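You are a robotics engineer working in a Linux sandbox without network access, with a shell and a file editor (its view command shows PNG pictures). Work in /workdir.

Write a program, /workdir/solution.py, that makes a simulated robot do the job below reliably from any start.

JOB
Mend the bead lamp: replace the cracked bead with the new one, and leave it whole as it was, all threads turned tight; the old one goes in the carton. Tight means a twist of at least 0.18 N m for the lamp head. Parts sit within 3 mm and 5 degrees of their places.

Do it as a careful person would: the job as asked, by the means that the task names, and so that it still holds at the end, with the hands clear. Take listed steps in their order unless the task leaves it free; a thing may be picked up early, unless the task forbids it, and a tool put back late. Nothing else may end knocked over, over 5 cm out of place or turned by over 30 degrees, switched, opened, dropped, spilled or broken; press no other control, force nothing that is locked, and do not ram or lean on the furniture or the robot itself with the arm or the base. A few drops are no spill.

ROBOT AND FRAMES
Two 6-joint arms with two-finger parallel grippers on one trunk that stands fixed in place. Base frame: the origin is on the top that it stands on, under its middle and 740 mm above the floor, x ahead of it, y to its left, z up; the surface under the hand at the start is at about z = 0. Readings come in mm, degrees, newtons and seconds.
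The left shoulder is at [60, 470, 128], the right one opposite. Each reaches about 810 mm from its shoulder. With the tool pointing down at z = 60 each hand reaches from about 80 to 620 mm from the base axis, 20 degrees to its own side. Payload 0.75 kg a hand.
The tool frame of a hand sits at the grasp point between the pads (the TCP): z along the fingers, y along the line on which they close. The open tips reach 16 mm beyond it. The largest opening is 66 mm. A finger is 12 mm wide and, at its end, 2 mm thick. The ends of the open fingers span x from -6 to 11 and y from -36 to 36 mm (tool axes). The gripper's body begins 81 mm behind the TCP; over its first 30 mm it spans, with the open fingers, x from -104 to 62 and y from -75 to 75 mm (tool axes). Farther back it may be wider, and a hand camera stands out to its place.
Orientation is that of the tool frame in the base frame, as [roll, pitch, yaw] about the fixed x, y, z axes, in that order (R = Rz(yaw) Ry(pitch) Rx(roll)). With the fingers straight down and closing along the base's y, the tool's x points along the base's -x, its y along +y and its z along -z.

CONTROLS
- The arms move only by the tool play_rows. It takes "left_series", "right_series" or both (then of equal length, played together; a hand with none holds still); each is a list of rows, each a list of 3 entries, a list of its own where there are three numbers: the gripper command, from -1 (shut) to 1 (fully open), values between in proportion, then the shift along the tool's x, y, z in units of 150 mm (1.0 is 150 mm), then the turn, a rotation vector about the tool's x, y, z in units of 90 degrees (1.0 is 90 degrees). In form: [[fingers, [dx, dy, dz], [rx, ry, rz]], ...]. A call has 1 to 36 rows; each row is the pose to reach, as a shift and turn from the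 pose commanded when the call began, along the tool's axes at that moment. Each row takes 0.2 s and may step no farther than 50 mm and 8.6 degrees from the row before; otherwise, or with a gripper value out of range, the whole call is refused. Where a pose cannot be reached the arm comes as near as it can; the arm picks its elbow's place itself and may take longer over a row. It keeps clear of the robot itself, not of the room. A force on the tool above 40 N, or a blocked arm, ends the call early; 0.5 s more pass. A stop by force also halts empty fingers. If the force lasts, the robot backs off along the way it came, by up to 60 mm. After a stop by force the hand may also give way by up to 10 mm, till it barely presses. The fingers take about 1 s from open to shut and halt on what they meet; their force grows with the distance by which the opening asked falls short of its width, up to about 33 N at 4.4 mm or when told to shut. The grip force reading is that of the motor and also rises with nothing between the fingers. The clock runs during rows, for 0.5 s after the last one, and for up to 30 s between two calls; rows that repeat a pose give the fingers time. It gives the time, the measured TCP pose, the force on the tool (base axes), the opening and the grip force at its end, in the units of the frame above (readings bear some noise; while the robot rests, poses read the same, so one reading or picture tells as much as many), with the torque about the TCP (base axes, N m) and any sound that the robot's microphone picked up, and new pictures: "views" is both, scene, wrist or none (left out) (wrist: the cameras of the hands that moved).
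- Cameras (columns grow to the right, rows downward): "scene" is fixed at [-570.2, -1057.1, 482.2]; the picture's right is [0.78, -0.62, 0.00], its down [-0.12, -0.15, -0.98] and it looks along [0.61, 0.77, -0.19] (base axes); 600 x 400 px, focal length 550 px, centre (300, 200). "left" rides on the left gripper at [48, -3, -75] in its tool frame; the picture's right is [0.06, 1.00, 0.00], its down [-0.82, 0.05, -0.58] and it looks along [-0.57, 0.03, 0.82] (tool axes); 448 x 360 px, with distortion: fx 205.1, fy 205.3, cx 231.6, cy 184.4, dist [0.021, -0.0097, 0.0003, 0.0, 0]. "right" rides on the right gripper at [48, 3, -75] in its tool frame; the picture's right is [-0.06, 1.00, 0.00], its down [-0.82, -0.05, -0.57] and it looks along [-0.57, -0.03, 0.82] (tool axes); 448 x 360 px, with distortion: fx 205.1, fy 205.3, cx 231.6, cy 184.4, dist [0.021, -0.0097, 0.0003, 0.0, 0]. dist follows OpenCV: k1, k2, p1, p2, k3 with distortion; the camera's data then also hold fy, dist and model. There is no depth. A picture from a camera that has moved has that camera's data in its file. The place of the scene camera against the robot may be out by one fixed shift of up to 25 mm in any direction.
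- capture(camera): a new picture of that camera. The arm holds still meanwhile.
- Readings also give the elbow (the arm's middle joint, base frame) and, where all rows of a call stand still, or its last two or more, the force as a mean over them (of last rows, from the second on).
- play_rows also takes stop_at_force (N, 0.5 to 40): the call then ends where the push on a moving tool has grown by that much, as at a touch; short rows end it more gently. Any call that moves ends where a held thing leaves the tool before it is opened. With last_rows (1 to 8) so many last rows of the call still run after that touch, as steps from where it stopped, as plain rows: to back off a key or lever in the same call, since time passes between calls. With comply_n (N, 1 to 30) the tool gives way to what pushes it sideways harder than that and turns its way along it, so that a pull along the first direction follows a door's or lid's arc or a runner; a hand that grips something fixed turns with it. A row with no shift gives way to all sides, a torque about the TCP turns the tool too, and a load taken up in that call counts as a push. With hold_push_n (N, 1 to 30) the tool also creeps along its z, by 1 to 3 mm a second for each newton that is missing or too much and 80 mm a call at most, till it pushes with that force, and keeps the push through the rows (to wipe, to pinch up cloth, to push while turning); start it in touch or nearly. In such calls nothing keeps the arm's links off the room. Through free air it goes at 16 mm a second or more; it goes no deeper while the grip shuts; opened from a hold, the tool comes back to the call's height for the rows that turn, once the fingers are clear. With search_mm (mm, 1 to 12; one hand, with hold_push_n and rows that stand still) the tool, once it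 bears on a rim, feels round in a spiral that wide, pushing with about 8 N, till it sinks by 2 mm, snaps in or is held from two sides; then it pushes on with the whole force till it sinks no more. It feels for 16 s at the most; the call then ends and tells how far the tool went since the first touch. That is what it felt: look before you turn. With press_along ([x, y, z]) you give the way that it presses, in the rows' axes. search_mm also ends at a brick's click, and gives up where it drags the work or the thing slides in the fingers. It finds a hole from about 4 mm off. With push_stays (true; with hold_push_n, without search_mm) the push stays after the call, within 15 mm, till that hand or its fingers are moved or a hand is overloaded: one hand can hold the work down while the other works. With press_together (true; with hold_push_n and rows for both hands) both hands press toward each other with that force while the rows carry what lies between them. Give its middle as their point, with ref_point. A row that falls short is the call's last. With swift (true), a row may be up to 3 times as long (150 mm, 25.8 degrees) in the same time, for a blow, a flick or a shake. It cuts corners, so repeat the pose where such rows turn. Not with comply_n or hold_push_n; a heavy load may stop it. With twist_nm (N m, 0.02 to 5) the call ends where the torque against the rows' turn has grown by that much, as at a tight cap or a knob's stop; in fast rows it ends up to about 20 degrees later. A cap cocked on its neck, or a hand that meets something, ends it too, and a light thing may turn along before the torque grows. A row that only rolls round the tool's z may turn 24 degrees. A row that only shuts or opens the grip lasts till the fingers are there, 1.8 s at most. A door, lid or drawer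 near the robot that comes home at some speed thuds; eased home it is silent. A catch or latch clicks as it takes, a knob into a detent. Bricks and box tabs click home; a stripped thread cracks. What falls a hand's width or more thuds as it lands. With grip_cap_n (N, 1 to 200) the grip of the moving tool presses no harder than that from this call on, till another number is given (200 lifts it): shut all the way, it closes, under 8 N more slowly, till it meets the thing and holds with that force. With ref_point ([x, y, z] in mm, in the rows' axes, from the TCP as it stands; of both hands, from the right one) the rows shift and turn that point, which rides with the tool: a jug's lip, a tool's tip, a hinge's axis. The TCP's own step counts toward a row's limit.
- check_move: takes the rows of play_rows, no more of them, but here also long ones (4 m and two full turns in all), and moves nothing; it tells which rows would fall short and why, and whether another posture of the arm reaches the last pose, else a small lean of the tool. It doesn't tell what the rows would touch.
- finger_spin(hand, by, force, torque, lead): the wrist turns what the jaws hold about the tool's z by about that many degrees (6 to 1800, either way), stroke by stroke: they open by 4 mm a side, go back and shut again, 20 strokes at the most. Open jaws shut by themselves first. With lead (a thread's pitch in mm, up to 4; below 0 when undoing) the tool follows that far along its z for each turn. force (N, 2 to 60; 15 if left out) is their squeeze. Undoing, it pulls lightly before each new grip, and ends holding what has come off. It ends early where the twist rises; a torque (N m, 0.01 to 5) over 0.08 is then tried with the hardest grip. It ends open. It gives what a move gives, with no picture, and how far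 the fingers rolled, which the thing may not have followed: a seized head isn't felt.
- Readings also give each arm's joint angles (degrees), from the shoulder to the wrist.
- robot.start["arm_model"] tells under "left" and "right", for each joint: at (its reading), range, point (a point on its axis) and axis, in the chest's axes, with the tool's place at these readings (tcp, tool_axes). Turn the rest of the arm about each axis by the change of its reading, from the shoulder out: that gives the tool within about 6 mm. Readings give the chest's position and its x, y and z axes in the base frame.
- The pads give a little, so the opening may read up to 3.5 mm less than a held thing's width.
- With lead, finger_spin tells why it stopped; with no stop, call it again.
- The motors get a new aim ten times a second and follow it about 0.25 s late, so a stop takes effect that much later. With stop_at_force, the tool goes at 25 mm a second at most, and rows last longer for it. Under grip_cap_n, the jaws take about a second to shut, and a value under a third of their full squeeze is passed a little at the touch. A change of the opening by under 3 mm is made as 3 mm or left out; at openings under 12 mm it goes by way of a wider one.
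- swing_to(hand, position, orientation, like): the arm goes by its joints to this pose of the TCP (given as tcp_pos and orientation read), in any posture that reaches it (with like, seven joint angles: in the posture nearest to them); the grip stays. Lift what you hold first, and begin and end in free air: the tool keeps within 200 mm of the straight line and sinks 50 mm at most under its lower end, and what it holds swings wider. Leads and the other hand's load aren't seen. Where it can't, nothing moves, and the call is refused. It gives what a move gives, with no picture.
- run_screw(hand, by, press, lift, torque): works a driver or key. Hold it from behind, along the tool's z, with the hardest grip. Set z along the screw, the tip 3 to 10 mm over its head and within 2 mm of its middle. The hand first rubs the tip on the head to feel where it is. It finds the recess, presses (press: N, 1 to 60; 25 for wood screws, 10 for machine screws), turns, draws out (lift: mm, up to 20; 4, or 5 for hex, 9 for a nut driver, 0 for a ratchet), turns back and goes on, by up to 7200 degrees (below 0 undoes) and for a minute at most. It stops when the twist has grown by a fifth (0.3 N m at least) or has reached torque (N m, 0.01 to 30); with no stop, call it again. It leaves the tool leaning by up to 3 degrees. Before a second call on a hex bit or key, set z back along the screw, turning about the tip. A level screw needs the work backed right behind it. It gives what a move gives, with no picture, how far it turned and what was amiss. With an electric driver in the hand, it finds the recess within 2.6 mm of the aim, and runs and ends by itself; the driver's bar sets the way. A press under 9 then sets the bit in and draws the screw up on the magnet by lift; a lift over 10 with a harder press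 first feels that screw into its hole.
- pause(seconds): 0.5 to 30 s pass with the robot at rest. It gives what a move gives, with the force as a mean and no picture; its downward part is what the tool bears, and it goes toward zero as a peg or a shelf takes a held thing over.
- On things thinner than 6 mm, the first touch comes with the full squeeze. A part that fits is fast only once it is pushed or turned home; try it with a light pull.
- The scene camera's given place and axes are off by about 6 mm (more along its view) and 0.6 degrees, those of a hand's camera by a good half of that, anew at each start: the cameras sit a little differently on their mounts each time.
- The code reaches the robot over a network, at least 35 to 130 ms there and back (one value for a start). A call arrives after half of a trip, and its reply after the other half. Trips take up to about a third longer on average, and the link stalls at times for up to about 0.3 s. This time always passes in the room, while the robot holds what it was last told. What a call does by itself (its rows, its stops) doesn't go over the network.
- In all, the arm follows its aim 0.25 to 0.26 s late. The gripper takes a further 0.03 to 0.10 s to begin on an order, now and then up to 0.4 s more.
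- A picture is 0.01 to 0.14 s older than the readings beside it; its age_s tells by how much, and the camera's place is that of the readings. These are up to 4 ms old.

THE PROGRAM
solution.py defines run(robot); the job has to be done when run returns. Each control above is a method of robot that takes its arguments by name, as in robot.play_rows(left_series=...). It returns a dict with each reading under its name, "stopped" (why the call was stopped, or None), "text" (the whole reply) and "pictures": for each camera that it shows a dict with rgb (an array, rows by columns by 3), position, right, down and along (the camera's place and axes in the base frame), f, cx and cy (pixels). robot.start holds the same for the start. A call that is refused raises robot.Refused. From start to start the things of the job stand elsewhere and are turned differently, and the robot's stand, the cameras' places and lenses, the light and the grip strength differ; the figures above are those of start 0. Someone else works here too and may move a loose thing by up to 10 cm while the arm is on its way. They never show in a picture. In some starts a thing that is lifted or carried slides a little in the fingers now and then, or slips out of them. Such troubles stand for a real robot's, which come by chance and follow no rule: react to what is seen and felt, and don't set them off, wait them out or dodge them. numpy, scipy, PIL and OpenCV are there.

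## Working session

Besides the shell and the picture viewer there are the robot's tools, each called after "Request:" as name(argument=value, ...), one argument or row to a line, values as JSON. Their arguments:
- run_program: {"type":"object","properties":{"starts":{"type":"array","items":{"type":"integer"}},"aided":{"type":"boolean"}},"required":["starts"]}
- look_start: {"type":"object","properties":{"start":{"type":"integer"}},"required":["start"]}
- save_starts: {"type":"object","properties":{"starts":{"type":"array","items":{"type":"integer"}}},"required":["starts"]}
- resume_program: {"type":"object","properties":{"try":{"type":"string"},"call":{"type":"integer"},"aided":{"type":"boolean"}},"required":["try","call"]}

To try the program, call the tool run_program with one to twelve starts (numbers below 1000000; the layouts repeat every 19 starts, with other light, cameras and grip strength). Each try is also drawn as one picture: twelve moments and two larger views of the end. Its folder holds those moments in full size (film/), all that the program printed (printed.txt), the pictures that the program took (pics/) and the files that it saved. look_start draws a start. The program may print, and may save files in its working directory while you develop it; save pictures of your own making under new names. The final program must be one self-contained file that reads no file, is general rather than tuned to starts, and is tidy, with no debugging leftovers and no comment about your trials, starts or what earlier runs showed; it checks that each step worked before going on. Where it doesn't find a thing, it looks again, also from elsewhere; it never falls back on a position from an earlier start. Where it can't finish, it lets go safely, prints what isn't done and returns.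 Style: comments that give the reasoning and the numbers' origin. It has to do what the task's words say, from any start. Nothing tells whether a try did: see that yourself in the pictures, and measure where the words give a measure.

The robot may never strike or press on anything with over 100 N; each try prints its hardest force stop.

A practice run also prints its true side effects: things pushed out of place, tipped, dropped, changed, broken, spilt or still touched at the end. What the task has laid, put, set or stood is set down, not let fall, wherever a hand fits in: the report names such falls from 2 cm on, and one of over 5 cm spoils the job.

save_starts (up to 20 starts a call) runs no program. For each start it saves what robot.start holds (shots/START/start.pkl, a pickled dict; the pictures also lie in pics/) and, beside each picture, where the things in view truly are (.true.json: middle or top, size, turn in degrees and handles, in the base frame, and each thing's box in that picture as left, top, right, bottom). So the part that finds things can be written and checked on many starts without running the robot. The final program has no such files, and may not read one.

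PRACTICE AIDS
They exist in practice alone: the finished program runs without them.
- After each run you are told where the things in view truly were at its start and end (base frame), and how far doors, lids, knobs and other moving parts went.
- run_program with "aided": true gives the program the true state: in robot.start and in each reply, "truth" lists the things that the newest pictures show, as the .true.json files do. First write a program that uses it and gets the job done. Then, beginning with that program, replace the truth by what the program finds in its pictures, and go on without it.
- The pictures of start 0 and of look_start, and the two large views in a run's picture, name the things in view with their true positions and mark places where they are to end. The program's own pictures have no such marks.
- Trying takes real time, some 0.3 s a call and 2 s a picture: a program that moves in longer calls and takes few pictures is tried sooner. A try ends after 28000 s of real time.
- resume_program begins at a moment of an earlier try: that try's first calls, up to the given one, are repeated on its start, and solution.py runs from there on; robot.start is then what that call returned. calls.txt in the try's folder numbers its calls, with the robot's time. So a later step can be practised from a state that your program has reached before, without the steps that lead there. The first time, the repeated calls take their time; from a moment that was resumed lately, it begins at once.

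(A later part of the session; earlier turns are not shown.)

View /workdir/viz/m.png

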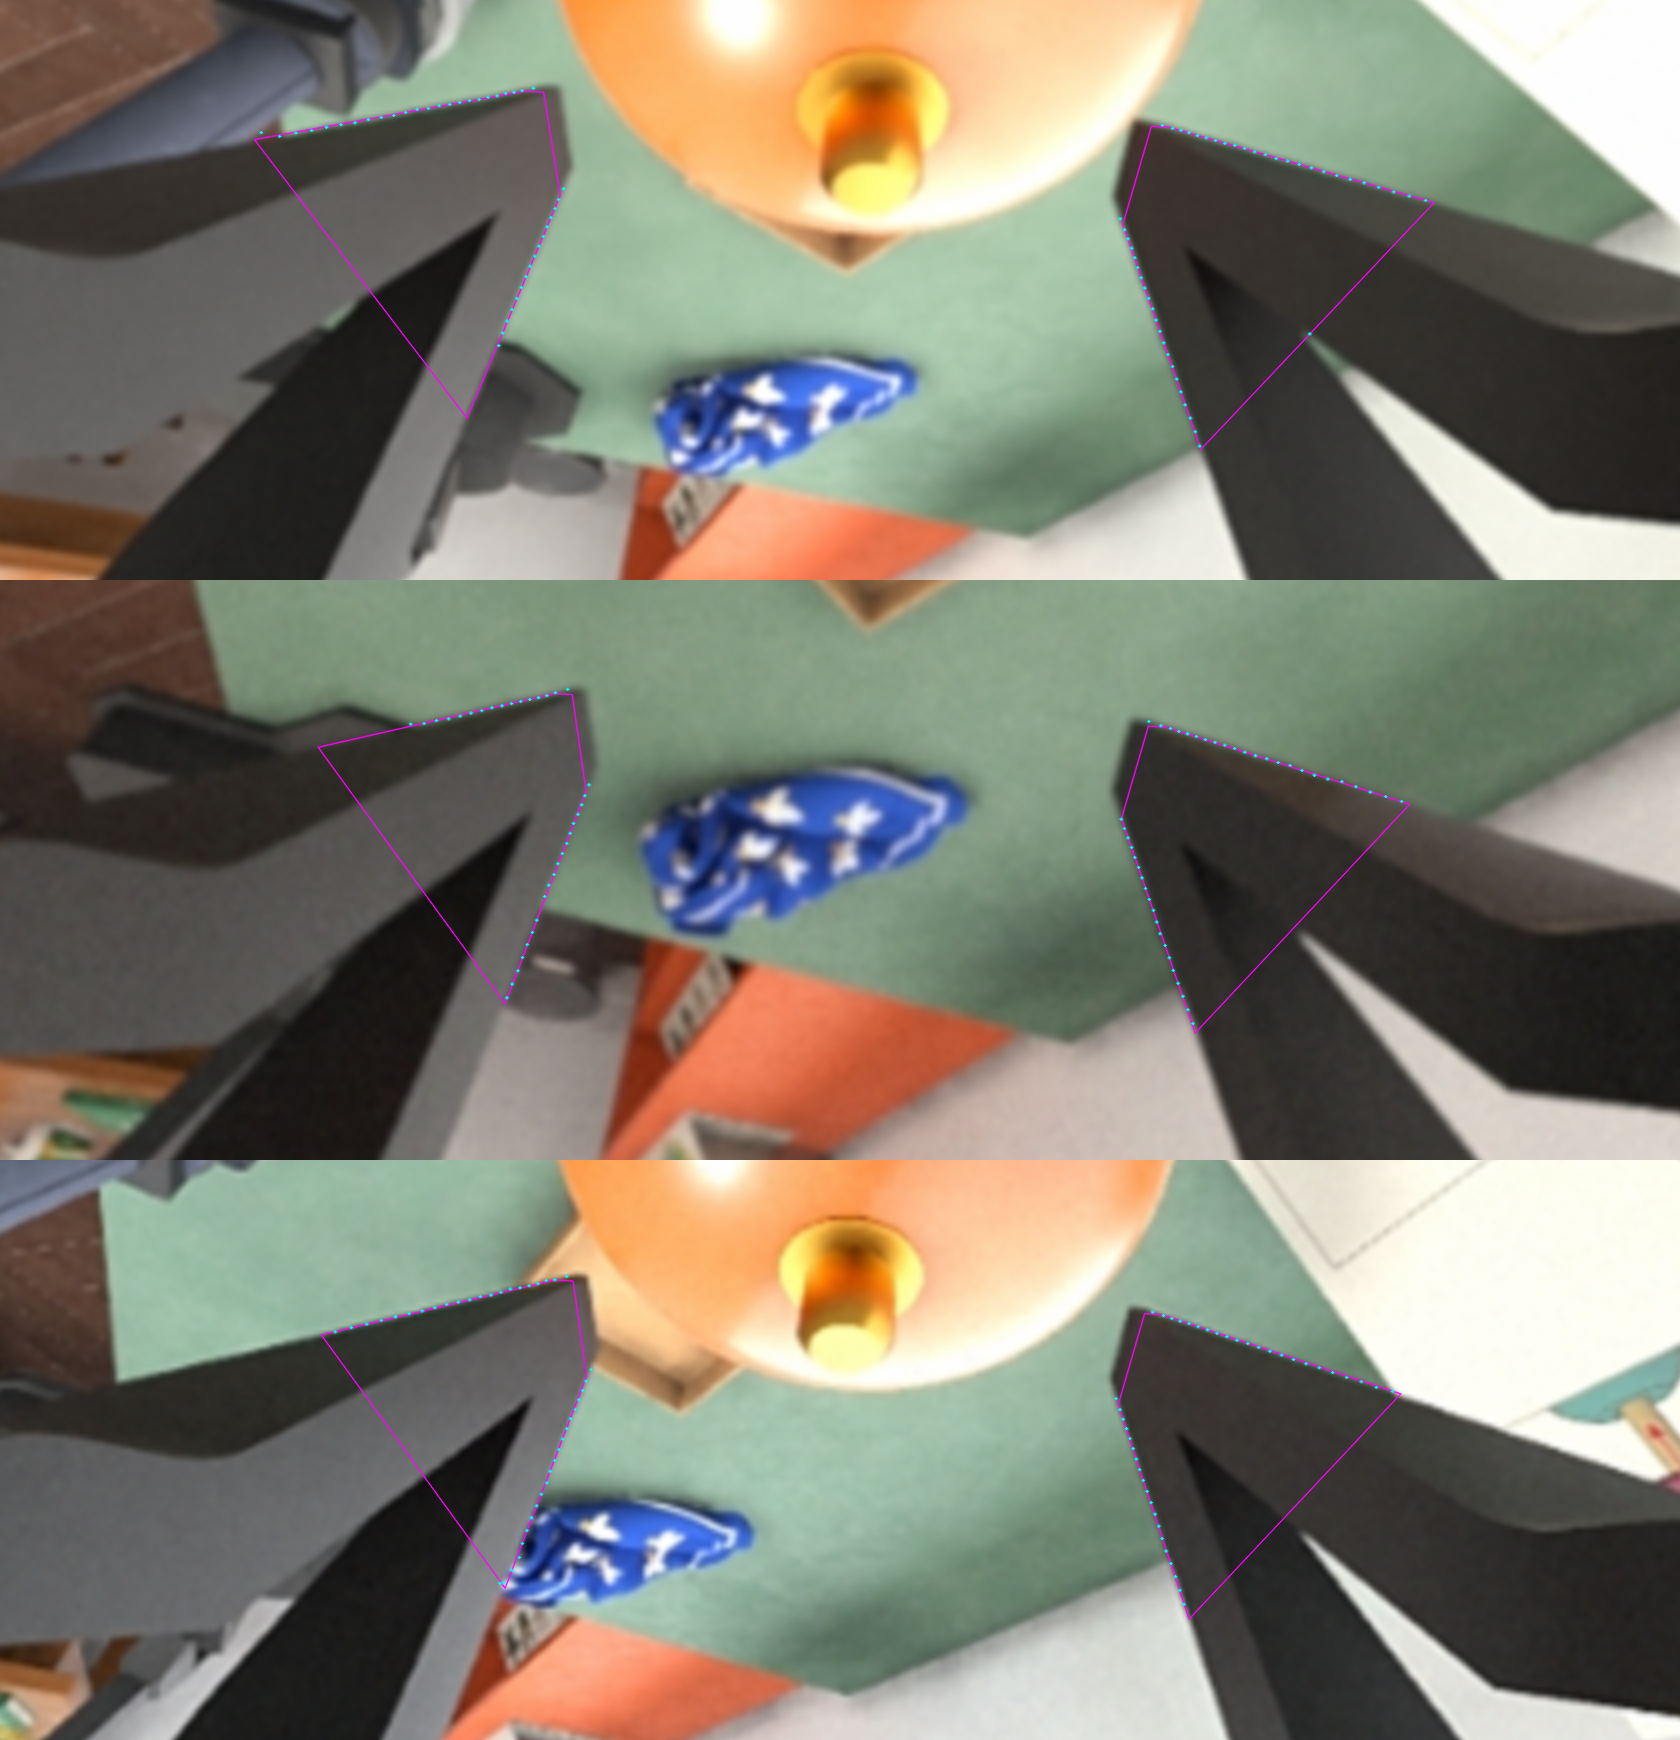

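```bash
cd /workdir && ls -la . src dev runs && cat src/10_geometry.py src/20_arm.py
```

```text
.:
total 52
drwxr-xr-x  9 agent agent  4096 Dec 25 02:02 .
drwxr-xr-x 22 root  root   4096 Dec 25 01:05 ..
drwxr-xr-x  2 agent agent  4096 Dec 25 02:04 dev
drwxr-xr-x  2 agent agent  4096 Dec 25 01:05 pics
drwxr-xr-x 23 agent agent  4096 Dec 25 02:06 runs
drwxr-xr-x 21 agent agent  4096 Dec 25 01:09 shots
-rw-r--r--  1 agent agent 14176 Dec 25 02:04 solution.py
drwxr-xr-x  2 agent agent  4096 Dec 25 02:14 src
drwxr-xr-x  3 agent agent  4096 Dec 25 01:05 start0
drwxr-xr-x  2 agent agent  4096 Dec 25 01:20 viz

dev:
total 64
drwxr-xr-x 2 agent agent 4096 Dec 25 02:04 .
drwxr-xr-x 9 agent agent 4096 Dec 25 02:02 ..
-rw-r--r-- 1 agent agent 4081 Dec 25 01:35 base0.py
-rw-r--r-- 1 agent agent 1501 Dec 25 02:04 c1.py
-rw-r--r-- 1 agent agent 1293 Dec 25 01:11 e1.py
-rw-r--r-- 1 agent agent 1657 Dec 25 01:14 e2.py
-rw-r--r-- 1 agent agent 1744 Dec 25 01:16 e3.py
-rw-r--r-- 1 agent agent 1116 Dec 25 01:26 e4.py
-rw-r--r-- 1 agent agent 1241 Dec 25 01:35 e5.py
-rw-r--r-- 1 agent agent 4947 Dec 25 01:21 fit0.py
-rw-r--r-- 1 agent agent 1878 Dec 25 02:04 harness.py
-rw-r--r-- 1 agent agent  596 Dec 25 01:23 kin0.py
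-rw-r--r-- 1 agent agent 3661 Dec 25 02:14 lib.py
-rw-r--r-- 1 agent agent  646 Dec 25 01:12 mont.py
-rw-r--r-- 1 agent agent 1285 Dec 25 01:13 vt.py

runs:
total 92
drwxr-xr-x 23 agent agent 4096 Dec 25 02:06 .
drwxr-xr-x  9 agent agent 4096 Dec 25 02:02 ..
drwxr-xr-x  4 agent agent 4096 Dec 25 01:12 002_start0
drwxr-xr-x  4 agent agent 4096 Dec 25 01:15 003_start0
drwxr-xr-x  4 agent agent 4096 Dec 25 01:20 004_start0
drwxr-xr-x  4 agent agent 4096 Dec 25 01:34 005_start0
drwxr-xr-x  4 agent agent 4096 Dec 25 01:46 006_start0
drwxr-xr-x  4 agent agent 4096 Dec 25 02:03 007_start0
drwxr-xr-x  4 agent agent 4096 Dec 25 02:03 007_start1
drwxr-xr-x  4 agent agent 4096 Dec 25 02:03 007_start2
drwxr-xr-x  4 agent agent 4096 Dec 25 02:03 007_start6
drwxr-xr-x  4 agent agent 4096 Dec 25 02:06 008_start0
drwxr-xr-x  4 agent agent 4096 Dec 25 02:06 008_start1
drwxr-xr-x  4 agent agent 4096 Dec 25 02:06 008_start2
drwxr-xr-x  4 agent agent 4096 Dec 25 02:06 008_start26
drwxr-xr-x  4 agent agent 4096 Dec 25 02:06 008_start28
drwxr-xr-x  4 agent agent 4096 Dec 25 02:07 008_start29
drwxr-xr-x  4 agent agent 4096 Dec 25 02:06 008_start3
drwxr-xr-x  4 agent agent 4096 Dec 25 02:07 008_start30
drwxr-xr-x  4 agent agent 4096 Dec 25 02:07 008_start4
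drwxr-xr-x  4 agent agent 4096 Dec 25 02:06 008_start5
drwxr-xr-x  4 agent agent 4096 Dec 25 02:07 008_start6
drwxr-xr-x  4 agent agent 4096 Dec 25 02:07 008_start8

src:
total 48
drwxr-xr-x 2 agent agent  4096 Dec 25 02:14 .
drwxr-xr-x 9 agent agent  4096 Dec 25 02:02 ..
-rw-r--r-- 1 agent agent  1882 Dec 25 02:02 10_geometry.py
-rw-r--r-- 1 agent agent  9039 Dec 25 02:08 20_arm.py
-rw-r--r-- 1 agent agent  3782 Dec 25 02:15 30_parts.py
-rw-r--r-- 1 agent agent 12112 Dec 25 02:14 40_vision.py
-rw-r--r-- 1 agent agent  6774 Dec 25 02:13 50_eye.py
import cv2
import numpy as np
from scipy.spatial.transform import Rotation

# ---------------------------------------------------------------------------
# Geometry. Lengths are in mm, angles in radians, poses are 4 x 4 matrices.
# ---------------------------------------------------------------------------

DEG = np.pi / 180
UP = np.array([0.0, 0.0, 1.0])
norm = np.linalg.norm


def unit(vector):
    return vector / norm(vector)


def rot(vector):
    """Rotation matrix of a rotation vector."""
    return cv2.Rodrigues(np.asarray(vector, float))[0]


def rotvec(matrix):
    return Rotation.from_matrix(matrix[..., :3, :3]).as_rotvec()


def pose(position=(0, 0, 0), rotation=np.eye(3)):
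    result = np.eye(4)
    result[:3, :3], result[:3, 3] = rotation, position
    return result


def inverse(frame):
    return pose(-frame[:3, 3] @ frame[:3, :3], frame[:3, :3].T)


def apply(frame, points):
    return points @ frame[:3, :3].T + frame[:3, 3]


def raised(frame, height):
    return pose(height * UP) @ frame


def bearing(vector):
    return np.arctan2(vector[1], vector[0])


def towards(angle):
    return np.array([np.cos(angle), np.sin(angle), 0.0])


def wrapped(angle):
    return (angle + np.pi) % (2 * np.pi) - np.pi


def angle_between(a, b):
    return np.arctan2(norm(np.cross(a, b)), a @ b)


def swing(a, b):
    """The shortest rotation that takes direction a to direction b."""
    normal = np.cross(a, b)
    if norm(normal) < 1e-9:
        normal = np.cross(a, np.eye(3)[np.argmin(np.abs(a))])
    return rot(unit(normal) * angle_between(a, b))


def hand_axes(heading, lean=0.0):
    """Fingers down and the camera looking towards heading; lean tips the fingers that way."""
    return rot(heading * UP) @ rot([0, -lean, 0]) @ np.diag([-1.0, 1.0, -1.0])


class Trouble(Exception):
    """A step did not work; the text says what was seen or felt."""


# ---------------------------------------------------------------------------
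# The arm
# ---------------------------------------------------------------------------

class Arm:
    """One arm, driven in true joint angles: the readings plus the calibrated offsets."""

    JOINTS = [0, 1, 3, 4, 5, 6]  # the third entry of the readings is not a joint
    # Friction makes each joint stop this far short of its command (commanded minus read
    # angle after a move), so every command leads by as much in the direction of travel.
    PLAY = DEG * np.array([0.22, 0.73, 0.45, 0.15, 0.25, 0.22])
    SAG = DEG * np.array([0.0, -0.55, -0.2, 0.0, 0.15, 0.0])  # the same difference, from gravity
    # Longest row: the limits of 50 mm and 8.6 degrees, less room for that lead.
    ROW_MM, ROW_TURN, MAX_ROWS = 34.0, 6.0 * DEG, 36
    OPENING = 66.0

    def __init__(self, robot, side):
        self.robot, self.side = robot, side
        model = robot.start["arm_model"][side]
        chest = pose(robot.start["chest position"], np.transpose(robot.start["chest axes"]))
        self.zero = DEG * np.array(model["at"])[self.JOINTS]
        self.limits = DEG * np.array(model["range"])[self.JOINTS]
        self.pivots = apply(chest, np.array(model["point"])[self.JOINTS])
        self.axes = np.array([unit(chest[:3, :3] @ model["axis"][i]) for i in self.JOINTS])
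        self.shoulder = self.pivots[1]
        self.tool = chest @ pose(model["tcp"], rot(rotvec(np.transpose(model["tool_axes"]))))
        self.twists = np.zeros((6, 4, 4))
        for twist, axis, pivot in zip(self.twists, self.axes, self.pivots):
            twist[:3, :3], twist[:3, 3] = np.cross(np.eye(3), axis), np.cross(pivot, axis)
        self.offsets = np.zeros(6)
        self.lead = np.zeros(6)
        self.fingers = 1.0
        self.take_readings(robot.start)

    def chain(self, q):
        """Tool pose, joint axes and joint pivots for joint angles of shape (..., 6)."""
        frame, axes, pivots = np.eye(4), [], []
        for k, twist in enumerate(self.twists):
            angle = (q[..., k] - self.zero[k])[..., None, None]
            frame = frame @ (np.eye(4) + np.sin(angle) * twist + (1 - np.cos(angle)) * (twist @ twist))
            axes.append(frame[..., :3, :3] @ self.axes[k])
            pivots.append(frame[..., :3, :3] @ self.pivots[k] + frame[..., :3, 3])
        return frame @ self.tool, np.stack(axes, -2), np.stack(pivots, -2)

    def linearise(self, q, goal):
        """Jacobian and pose error; turns count at a lever of 200 mm, the hand's length."""
        tool, axes, pivots = self.chain(q)
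        shifts = np.cross(axes, tool[..., None, :3, 3] - pivots)
        turn = rotvec(goal[..., :3, :3] @ np.swapaxes(tool[..., :3, :3], -1, -2))
        error = np.concatenate([goal[..., :3, 3] - tool[..., :3, 3], 200 * turn], -1)
        return np.concatenate([shifts, 200 * axes], -1), error

    def solve(self, goals, seed=None):
        """Joint angles for an array of tool poses, and which of them are within reach."""
        goals = np.array(goals)
        q = np.tile(DEG * np.array([0, 0, 90, 0, 80, 0]) if seed is None else seed, (len(goals), 1))
        if seed is None:
            out = (goals[:, :3, 3] - 200 * goals[:, :3, 2] - self.shoulder).T
            q[:, 0] = self.axes[0, 2] * bearing(out)
            across = np.swapaxes(self.chain(q)[0], 1, 2)[:, :3, :3] @ goals[:, :3, :3]
            q[:, 5] = (self.axes[5] @ self.tool[:3, 2]) * bearing(across[:, :, 1].T) - DEG * 90 * (
                self.axes[5] @ self.tool[:3, 2])
        for _ in range(40):
            columns, error = self.linearise(q, goals)
            if np.abs(error).max() < 0.01:
                break
            normal = columns @ np.swapaxes(columns, 1, 2) + 25 * np.eye(6)
            step = np.linalg.solve(normal, columns @ error[..., None])[..., 0]
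            q = q + step / np.maximum(1, np.abs(step).max(1, keepdims=True) / 0.3)
        if seed is None:
            q = wrapped(q)
        return q, (np.abs(error).max(1) < 0.1) & self.allowed(q)

    def allowed(self, q):
        """Inside the joint ranges, and away from the straight wrist and the straight elbow."""
        inside = np.all((q > self.limits[:, 0] + 3 * DEG) & (q < self.limits[:, 1] - 3 * DEG), -1)
        return inside & (q[..., 4] > 12 * DEG) & (q[..., 2] > 20 * DEG)

    def take_readings(self, reply):
        """The joint readings are rounded to 0.1 degree; the tool's reading refines them."""
        side = self.side
        turn = Rotation.from_euler("xyz", reply[side + "_orientation"], degrees=True)
        q = DEG * np.array(reply[side + "_joint angles"])[self.JOINTS]
        columns, error = self.linearise(q, pose(reply[side + "_tcp_pos"], turn.as_matrix()))
        self.read = q + np.linalg.solve(columns @ columns.T + 100 ** 2 * np.eye(6), columns @ error)
        self.width = reply[side + "_width"]
        self.force = np.array(reply[side + "_wrist_force"])
        self.torque = np.array(reply[side + "_wrist_torque"])

    @property
    def q(self):
        return self.read + self.offsets

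    @property
    def pose(self):
        return self.chain(self.q)[0]

    def play(self, rows, **options):
        """Play rows of (shift, turn) in the tool's axes; tells whether they ran to the end."""
        series = [[self.fingers, [float(x) / 150 for x in shift], [float(x) / (90 * DEG) for x in turn]]
                  for shift, turn in rows]
        reply = self.robot.play_rows(**{self.side + "_series": series}, **options)
        self.take_readings(reply)
        return not reply["stopped"]

    def still(self, rows=1, **options):
        return self.play([(np.zeros(3), np.zeros(3))] * rows, **options)

    def set_opening(self, width, **options):
        self.fingers = float(np.clip(2 * width / self.OPENING - 1, -1, 1))
        self.still(**options)

    def follow(self, path, **options):
        """Go through true joint angles, one row each; tells whether the end was reached."""
        for first in range(0, len(path), self.MAX_ROWS):
            before = self.read
            at, command = before, before + self.lead
            origin = inverse(self.chain(command + self.SAG)[0])
            rows = []
            for q in path[first:first + self.MAX_ROWS] - self.offsets:
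                moves = np.abs(q - at) > 0.04 * DEG
                command = np.where(moves, q + self.PLAY * np.sign(q - at), command)
                at = np.where(moves, q, at)
                row = origin @ self.chain(command + self.SAG)[0]
                rows.append((row[:3, 3], rotvec(row)))
            finished = self.play(rows, **options)
            if not finished:
                # A stop puts the command back to where the tool is.
                self.lead = np.zeros(6)
                return False
            # A joint that has moved trails by its play, whatever the load on it.
            moved = np.abs(self.read - before) > 0.15 * DEG
            self.lead = np.where(moved, command - at, np.clip(command - self.read, -self.PLAY, self.PLAY))
        return True

    def paced(self, way, pace=1.0):
        """Rows along a finely sampled way, eased at both ends so that nothing overshoots."""
        tools = self.chain(way)[0]
        shifts = norm(np.diff(tools[:, :3, 3], axis=0), axis=1) / self.ROW_MM
        turns = norm(rotvec(tools[1:, :3, :3] @ np.swapaxes(tools[:-1, :3, :3], 1, 2)), axis=1) / self.ROW_TURN
        length = np.r_[0, np.cumsum(np.maximum(shifts, turns) / pace + 1e-9)]
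        steps = [0.25]
        while sum(steps) < length[-1]:
            count = len(steps) + 1
            steps = [min(1.0, 0.4 * (k + 1), 0.25 * (count - k)) for k in range(count)]
        marks = np.cumsum(steps) * length[-1] / sum(steps)
        return np.stack([np.interp(marks, length, way[:, k]) for k in range(6)], 1)

    def line(self, goal, q=None):
        """Joint angles along the straight line from q to a tool pose; None if out of reach."""
        q = self.q if q is None else q
        start = self.chain(q)[0]
        shift, turn = goal[:3, 3] - start[:3, 3], rotvec(goal[:3, :3] @ start[:3, :3].T)
        count = 2 + int(max(norm(shift) / 12, norm(turn) / (6 * DEG)))
        way, reached = self.solve([pose(start[:3, 3] + s * shift, rot(s * turn) @ start[:3, :3])
                                   for s in np.linspace(0, 1, count)], q)
        return way if reached[-1] and np.abs(np.diff(way, axis=0)).max() < 20 * DEG else None

    def straight(self, goal, pace=1.0, **options):
        way = self.line(goal)
        if way is None:
            raise Trouble("the hand cannot reach where it has to go")
        return self.follow(self.paced(way, pace), **options)

    def settle(self, goal, within=0.7):
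        """Correct the last millimetres by the readings, in free air."""
        for _ in range(3):
            error = inverse(goal) @ self.pose
            if norm(error[:3, 3]) < within and norm(rotvec(error)) < within * 0.6 * DEG:
                break
            self.straight(goal)
```

```bash
cd /workdir && cat src/30_parts.py src/40_vision.py
```

```text
# ---------------------------------------------------------------------------
# The lamp's parts, as convex solids of revolution. Sizes are measured from pictures of them.
# ---------------------------------------------------------------------------

class Piece:
    """A solid of one colour, turned about z from a profile of (radius, height) corners."""

    def __init__(self, colour, profile):
        self.colour, self.profile = colour, np.array(profile, float)
        radius, height = self.profile[:, :1], self.profile[:, 1:]
        around = np.linspace(0, 2 * np.pi, 72, endpoint=False)
        self.points = np.stack([radius * np.cos(around), radius * np.sin(around), height + 0 * around],
                               -1).reshape(-1, 3)
        self.radius, self.low, self.high = radius.max(), height.min(), height.max()

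    def lifted(self, height):
        return Piece(self.colour, self.profile + [0, height])


def arc(radius, height, first, last, middle=0.0):
    """Profile along an ellipse between two latitudes (degrees)."""
    return [(radius * np.cos(a), middle + height * np.sin(a)) for a in DEG * np.linspace(first, last, 13)]


def mirrored(profile):
    return [(r, -z) for r, z in profile] + list(profile)


def bores(half, radius=6.3):
    """The two mouths of a bead's hole, just proud of its flats so that they are drawn over them."""
    return [Piece("hole", [(radius, side * (half + 0.01))]) for side in (1, -1)]


class Part:
    """A loose part. Its frame sits at mid-height, z along its hole."""

    def __init__(self, name, pieces, seat, grip, width):
        self.name, self.pieces = name, pieces
        self.seat = seat  # height of its middle on the lamp
        self.grip = grip  # height of the TCP above its middle
        self.width = width  # what the fingers read when they hold it
        self.half = max(piece.high for piece in pieces)
        self.radius = max(piece.radius for piece in pieces)
        self.reversible = pieces[-1].colour == "hole"


ROD_TOP, ROD_RADIUS, DRUM_TOP = 170.0, 5.0, 60.0
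FOOT = [Piece("stone", [(70, 0), (70, 27), (67, 30)]),
        Piece("brass", [(23.5, 30), (26.4, 33), (26.4, 57), (23.5, DRUM_TOP)])]
BEAD_PIECES = [Piece("teal", arc(26.2, 26.2, -61.4, 61.4))] + bores(23)

# The beads are gripped above their middles, so that the fingers stay clear of the part below,
# and the gripper's body (81 mm behind the TCP) clear of the rod's top.
OLD_BEAD = Part("cracked bead", BEAD_PIECES, seat=83, grip=10, width=50)
NEW_BEAD = Part("new bead", BEAD_PIECES, seat=83, grip=10, width=50)
DISC = Part("disc", [Piece("pink", mirrored([(27.8, 5.5), (24.8, 9)]))] + bores(9), seat=115, grip=10, width=53)
SPINDLE = Part("spindle", [Piece("blue", mirrored([(24.2, 4), (19, 11), (13, 17)]))] + bores(17),
               seat=141, grip=6, width=47)
HEAD = Part("lamp head", [Piece("white", [(20.2, -12.5), (20.2, 16.5), (18, 18.5)]),
                          Piece("brass", [(20.2, -28.5), (20.2, -12.5)]),
                          Piece("brass", [(9.7, 18.5), (9.7, 27), (8, 28.5)])], seat=186.5, grip=2, width=39)
SHADE = Part("shade", [Piece("orange", arc(82, 44, 0, 78, middle=-36)),
                       Piece("brass", [(16.9, 7.1), (16.9, 12)]),
                       Piece("brass", [(10.8, 12), (10.8, 32.7), (8, 36)]),
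                       Piece("cap", [(8, 36.01)])], seat=208, grip=27, width=21)


def lamp_pieces(stack):
    """The foot with these parts on it, in a frame on the table under the rod."""
    pieces = FOOT + [piece.lifted(part.seat) for part in stack for piece in part.pieces if piece.colour != "hole"]
    top = max(piece.high for piece in pieces)
    if top < ROD_TOP:
        pieces.append(Piece("brass", [(ROD_RADIUS, top), (ROD_RADIUS, ROD_TOP)]))
    return pieces


# ---------------------------------------------------------------------------
# Seeing with the hand camera
# ---------------------------------------------------------------------------

# Hue (middle and half-width, degrees), range of saturation and range of brightness, read from
# pictures whose colour cast has been taken out.
COLOURS = {
    "table": (122, 33, 0.10, 0.32, 0.12, 2.0),
    "teal": (183, 22, 0.35, 2.0, 0.12, 2.0),
    "blue": (230, 25, 0.35, 2.0, 0.10, 2.0),
    "pink": (335, 30, 0.14, 2.0, 0.25, 2.0),
    "orange": (22, 15, 0.30, 2.0, 0.62, 2.0),
    "brass": (45, 14, 0.50, 2.0, 0.12, 2.0),
    "cap": (45, 14, 0.50, 2.0, 0.12, 2.0),
    "card": (35, 10, 0.25, 0.72, 0.35, 2.0),
    "white": (0, 200, -1.0, 0.16, 0.45, 2.0),
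    "stone": (0, 85, -1.0, 0.35, -1.0, 0.75),
    "hole": (0, 200, -1.0, 2.0, -1.0, 0.28),
    "finger": (0, 200, -1.0, 0.13, -1.0, 0.5),
}
TABLE_TINT = np.array([0.81, 1.0, 0.845], np.float32)  # the table's red, green and blue under neutral light


def soft(value, low, high, edge):
    return np.clip(0.5 + np.minimum(value - low, high - value) / edge, 0, 1)


def sample(image, pixels):
    return cv2.remap(image, pixels.astype(np.float32), None, cv2.INTER_LINEAR, borderMode=cv2.BORDER_REPLICATE)


def paint(image, polygon, value):
    cv2.fillConvexPoly(image, np.round(np.clip(polygon, -5000, 5000) * 16).astype(np.int32), value, shift=4)


class View:
    """One picture, freed of distortion and colour cast, and the arm's readings with it."""

    def __init__(self, picture, eye):
        self.eye, self.read, self.width = eye, eye.arm.read, eye.arm.width
        self.focal = np.array([picture["f"], picture["fy"]])
        self.centre = np.array([picture["cx"], picture["cy"]])
        self.shape = picture["rgb"].shape[:2]
        lens = np.array([[picture["f"], 0, picture["cx"]], [0, picture["fy"], picture["cy"]], [0, 0, 1]])
        source = cv2.initUndistortRectifyMap(lens, np.array(picture["dist"]), None, lens, self.shape[::-1],
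                                             cv2.CV_32FC2)[0]
        rgb = cv2.remap(picture["rgb"].astype(np.float32) / 255, source, None, cv2.INTER_CUBIC,
                        borderMode=cv2.BORDER_REPLICATE)
        self.rgb = cv2.GaussianBlur(np.clip(rgb, 0, 1), (0, 0), 0.6)
        self.hsv = cv2.cvtColor(self.rgb * eye.gains(self.rgb), cv2.COLOR_RGB2HSV)
        self.maps = {}
        self.place()

    def place(self):
        """Where the hand and the camera were, by the newest calibration."""
        arm = self.eye.arm
        self.tool = arm.chain(self.read + arm.offsets)[0]
        self.camera = self.tool @ self.eye.mount
        self.fingers = np.zeros(self.shape, np.uint8)
        for side in (1, -1):
            for corners in FINGER_SHADOW:
                outline = self.pixels(apply(self.tool, (corners + [0, self.width / 2, 0]) * [1, side, 1]))
                paint(self.fingers, cv2.convexHull(outline.astype(np.float32))[:, 0], 1)
        self.fingers = cv2.dilate(self.fingers, np.ones((7, 7), np.uint8))

    def colour(self, name):
        """How well each pixel has this colour, from 0 to 1."""
        if name not in self.maps:
            middle, spread, pale, vivid, dark, bright = COLOURS[name]
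            hue, saturation, value = cv2.split(self.hsv)
            self.maps[name] = (soft((hue - middle + 180) % 360 - 180, -spread, spread, 8)
                               * soft(saturation, pale, vivid, 0.06) * soft(value, dark, bright, 0.1))
        return self.maps[name]

    def pixels(self, points):
        local = apply(inverse(self.camera), points)
        return local[..., :2] / np.maximum(local[..., 2:], 8.0) * self.focal + self.centre

    def depth(self, points):
        return (points - self.camera[:3, 3]) @ self.camera[:3, 2]

    def ray(self, pixels):
        flat = (np.asarray(pixels) - self.centre) / self.focal
        return np.concatenate([flat, np.ones_like(flat[..., :1])], -1) @ self.camera[:3, :3].T

    def on_level(self, pixels, height):
        """Where the rays through these pixels meet a level plane (far away if they never do)."""
        rays, origin = self.ray(pixels), self.camera[:3, 3]
        return origin + rays * (height - origin[2]) / np.minimum(rays[..., 2:], -1e-3)

    def shows(self, points):
        """Which points are inside the picture and not behind a finger."""
        pixels = self.pixels(points)
        inside = np.all((pixels > 5) & (pixels < np.array(self.shape[::-1]) - 6), -1) & (self.depth(points) > 15)
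        between = np.abs(apply(inverse(self.tool), points)[..., 1]) < self.width / 2 + 3
        return inside & (between | (self.lookup(self.fingers, pixels) == 0))

    def lookup(self, image, pixels):
        x, y = np.moveaxis(np.clip(np.round(pixels), 0, np.array(self.shape[::-1]) - 1).astype(int), -1, 0)
        return image[y, x]

    def across(self, image, pixels, normals, steps):
        """Values of an image along each normal, averaged over three neighbouring lines."""
        line = pixels[:, None] + steps[:, None] * normals[:, None]
        sideways = (normals[:, ::-1] * [1, -1])[:, None]
        return sum(sample(image, line + k * sideways) for k in (-0.8, 0, 0.8)) / 3

    def edges(self, pixels, normals, inner, outer, reach):
        """How far along each normal the inner colour gives way to the outer one; nan if it doesn't."""
        steps = np.arange(-reach - 3, reach + 3.1, 0.5)
        inside = self.across(self.colour(inner) - self.colour(outer), pixels, normals, steps)
        change = (inside[:, :-12] + inside[:, 2:-10] - inside[:, 10:-2] - inside[:, 12:]) / 2
        rgb = self.across(self.rgb, pixels, normals, steps)
        slope = norm(rgb[:, 7:-5] - rgb[:, 5:-7], axis=2)
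        steps = steps[6:-6]
        # The change of colour picks the edge; the steepest slope places it within the pixel.
        merit = np.clip(change + 0.15, 0, 0.8) * slope / (slope + 0.15) * np.exp(-0.4 * (steps / reach) ** 2)
        merit[:, 1:-1] *= (slope[:, 1:-1] >= slope[:, :-2]) & (slope[:, 1:-1] >= slope[:, 2:])
        best, rows = 1 + merit[:, 1:-1].argmax(1), np.arange(len(pixels))
        before, peak, after = (slope[rows, best + k] for k in (-1, 0, 1))
        offsets = steps[best] + 0.25 * (before - after) / np.minimum(before - 2 * peak + after, -1e-6)
        return np.where((merit[rows, best] > 0.03) & (peak > 0.025), offsets, np.nan)


# Two convex lumps that cover what one finger hides (tool axes, y from its inner face).
FINGER_SHADOW = [np.array([(6, 0, 16), (6, 2, 16), (-6, 0, 16), (17, 13, -20), (-30, 0, -50), (-30, 40, -50)], float),
                 np.array([(17, 13, -20), (19, 70, -22), (-30, 0, -50), (-30, 70, -50), (20, 20, -50)], float)]


class Outline:
    """The silhouette of one piece at a pose, as a polygon and as points every 3 pixels."""

    def __init__(self, view, piece, frame):
        self.piece = piece
        points = apply(frame, piece.points)
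        pixels = view.pixels(points)
        hull = cv2.convexHull(pixels.astype(np.float32), returnPoints=False)[:, 0]
        self.polygon = pixels[hull]
        sides = np.roll(self.polygon, -1, 0) - self.polygon
        length = norm(sides, axis=1) + 1e-9
        total = np.r_[0, np.cumsum(length)]
        count = int(np.clip(total[-1] / 3, 16, 160))
        marks = (np.arange(count) + 0.5) * total[-1] / count
        side = np.searchsorted(total, marks) - 1
        share = ((marks - total[side]) / length[side])[:, None]
        self.points = (1 - share) * points[hull[side]] + share * points[np.roll(hull, -1)[side]]
        self.pixels = view.pixels(self.points)
        self.normals = (sides / length[:, None])[side, ::-1] * [1, -1]
        # Of two pieces on one axis, the one nearer the camera's height hides the other.
        height = apply(inverse(frame), view.camera[:3, 3])[2]
        self.distance = max(piece.low - height, height - piece.high, 0)


class Sighting:
    """The pose of a body of revolution that best explains a picture's edges.

    guess is its pose so far, doubt how far that may be off: (sideways, along its axis, tilt).
    cover lists the (pieces, pose) of things in front of it.
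    """

    def __init__(self, view, pieces, guess, doubt, cover=()):
        self.view, self.pieces, self.pose = view, pieces, guess
        self.hidden = np.zeros(view.shape, np.uint8)
        for others, frame in cover:
            for piece in others:
                paint(self.hidden, Outline(view, piece, frame).polygon, 1)
        self.hidden = cv2.dilate(self.hidden, np.ones((9, 9), np.uint8))
        self.information, self.match, self.count = np.zeros((5, 5)), 0.0, 0
        prior = np.diag(np.array(doubt, float)[[0, 0, 1, 2, 2]] ** -2)
        scale = view.focal[0] / max(view.depth(guess[:3, 3]), 60)
        reach = int(np.clip(2.5 * doubt[0] * scale, 4, 24))
        change = np.zeros(5)
        for reach in [r for r in (24, 18, 13, 9, 6, 4, 4) if r <= reach] + [3, 2, 2]:
            points, normals, targets, self.count = self.gather(reach)
            if len(points) < 12:
                self.match = 0.0
                return
            for _ in range(3):
                misfit, jacobian = self.misfit(points, normals, targets)
                # Neighbouring edge points err together, so each counts as if it were 1 px off or more.
                spread = max(reach / 4, 0.5)
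                weights = 1 / (1 + (misfit / spread) ** 2) ** 2 / (2 * spread) ** 2
                self.information = jacobian.T @ (jacobian * weights[:, None])
                step = -np.linalg.solve(self.information + prior, jacobian.T @ (weights * misfit) + prior @ change)
                change += step
                self.pose = self.pose @ pose(step[:3], rot([step[3], step[4], 0]))
            self.match = np.sum(np.abs(misfit) < 1) / self.count
        self.covariance = np.linalg.inv(self.information + prior)

    def gather(self, reach):
        """Edge points found near the visible outlines, and how many were looked for."""
        view = self.view
        outlines = sorted((Outline(view, piece, self.pose) for piece in self.pieces), key=lambda o: -o.distance)
        self.labels = np.zeros(view.shape, np.uint8)
        for label, outline in enumerate(outlines, 1):
            paint(self.labels, outline.polygon, label)
        self.colours = ["table"] + [outline.piece.colour for outline in outlines]
        found, count = [np.zeros((0, 7))], 0
        for label, outline in enumerate(outlines, 1):
            pixels, normals = outline.pixels, outline.normals
            behind = view.lookup(self.labels, pixels + 2.5 * normals)
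            visible = (view.shows(outline.points) & (view.lookup(self.hidden, pixels) == 0) & (behind < label)
                       & (view.lookup(self.labels, pixels - 2.5 * normals) == label))
            for other in np.unique(behind[visible]):
                if self.colours[other] != self.colours[label]:
                    chosen = visible & (behind == other)
                    offsets = view.edges(pixels[chosen], normals[chosen], self.colours[label], self.colours[other],
                                         reach)
                    found.append(np.c_[apply(inverse(self.pose), outline.points[chosen]), normals[chosen],
                                       pixels[chosen] + offsets[:, None] * normals[chosen]][~np.isnan(offsets)])
                    count += chosen.sum()
        found = np.vstack(found)
        return found[:, :3], found[:, 3:5], found[:, 5:], count

    def misfit(self, points, normals, targets):
        """Distances (pixels) from the found edges, and how they change with the pose."""
        view = self.view
        frame = inverse(view.camera) @ self.pose
        local = apply(frame, points)
        depth = np.maximum(local[:, 2:], 8.0)
        flat, scaled = local[:, :2] / depth, normals * view.focal
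        slope = (np.c_[scaled, -np.sum(scaled * flat, 1)] / depth) @ frame[:3, :3]
        return (np.sum((flat * view.focal + view.centre - targets) * normals, 1),
                np.c_[slope, np.cross(points, slope)[:, :2]])
```

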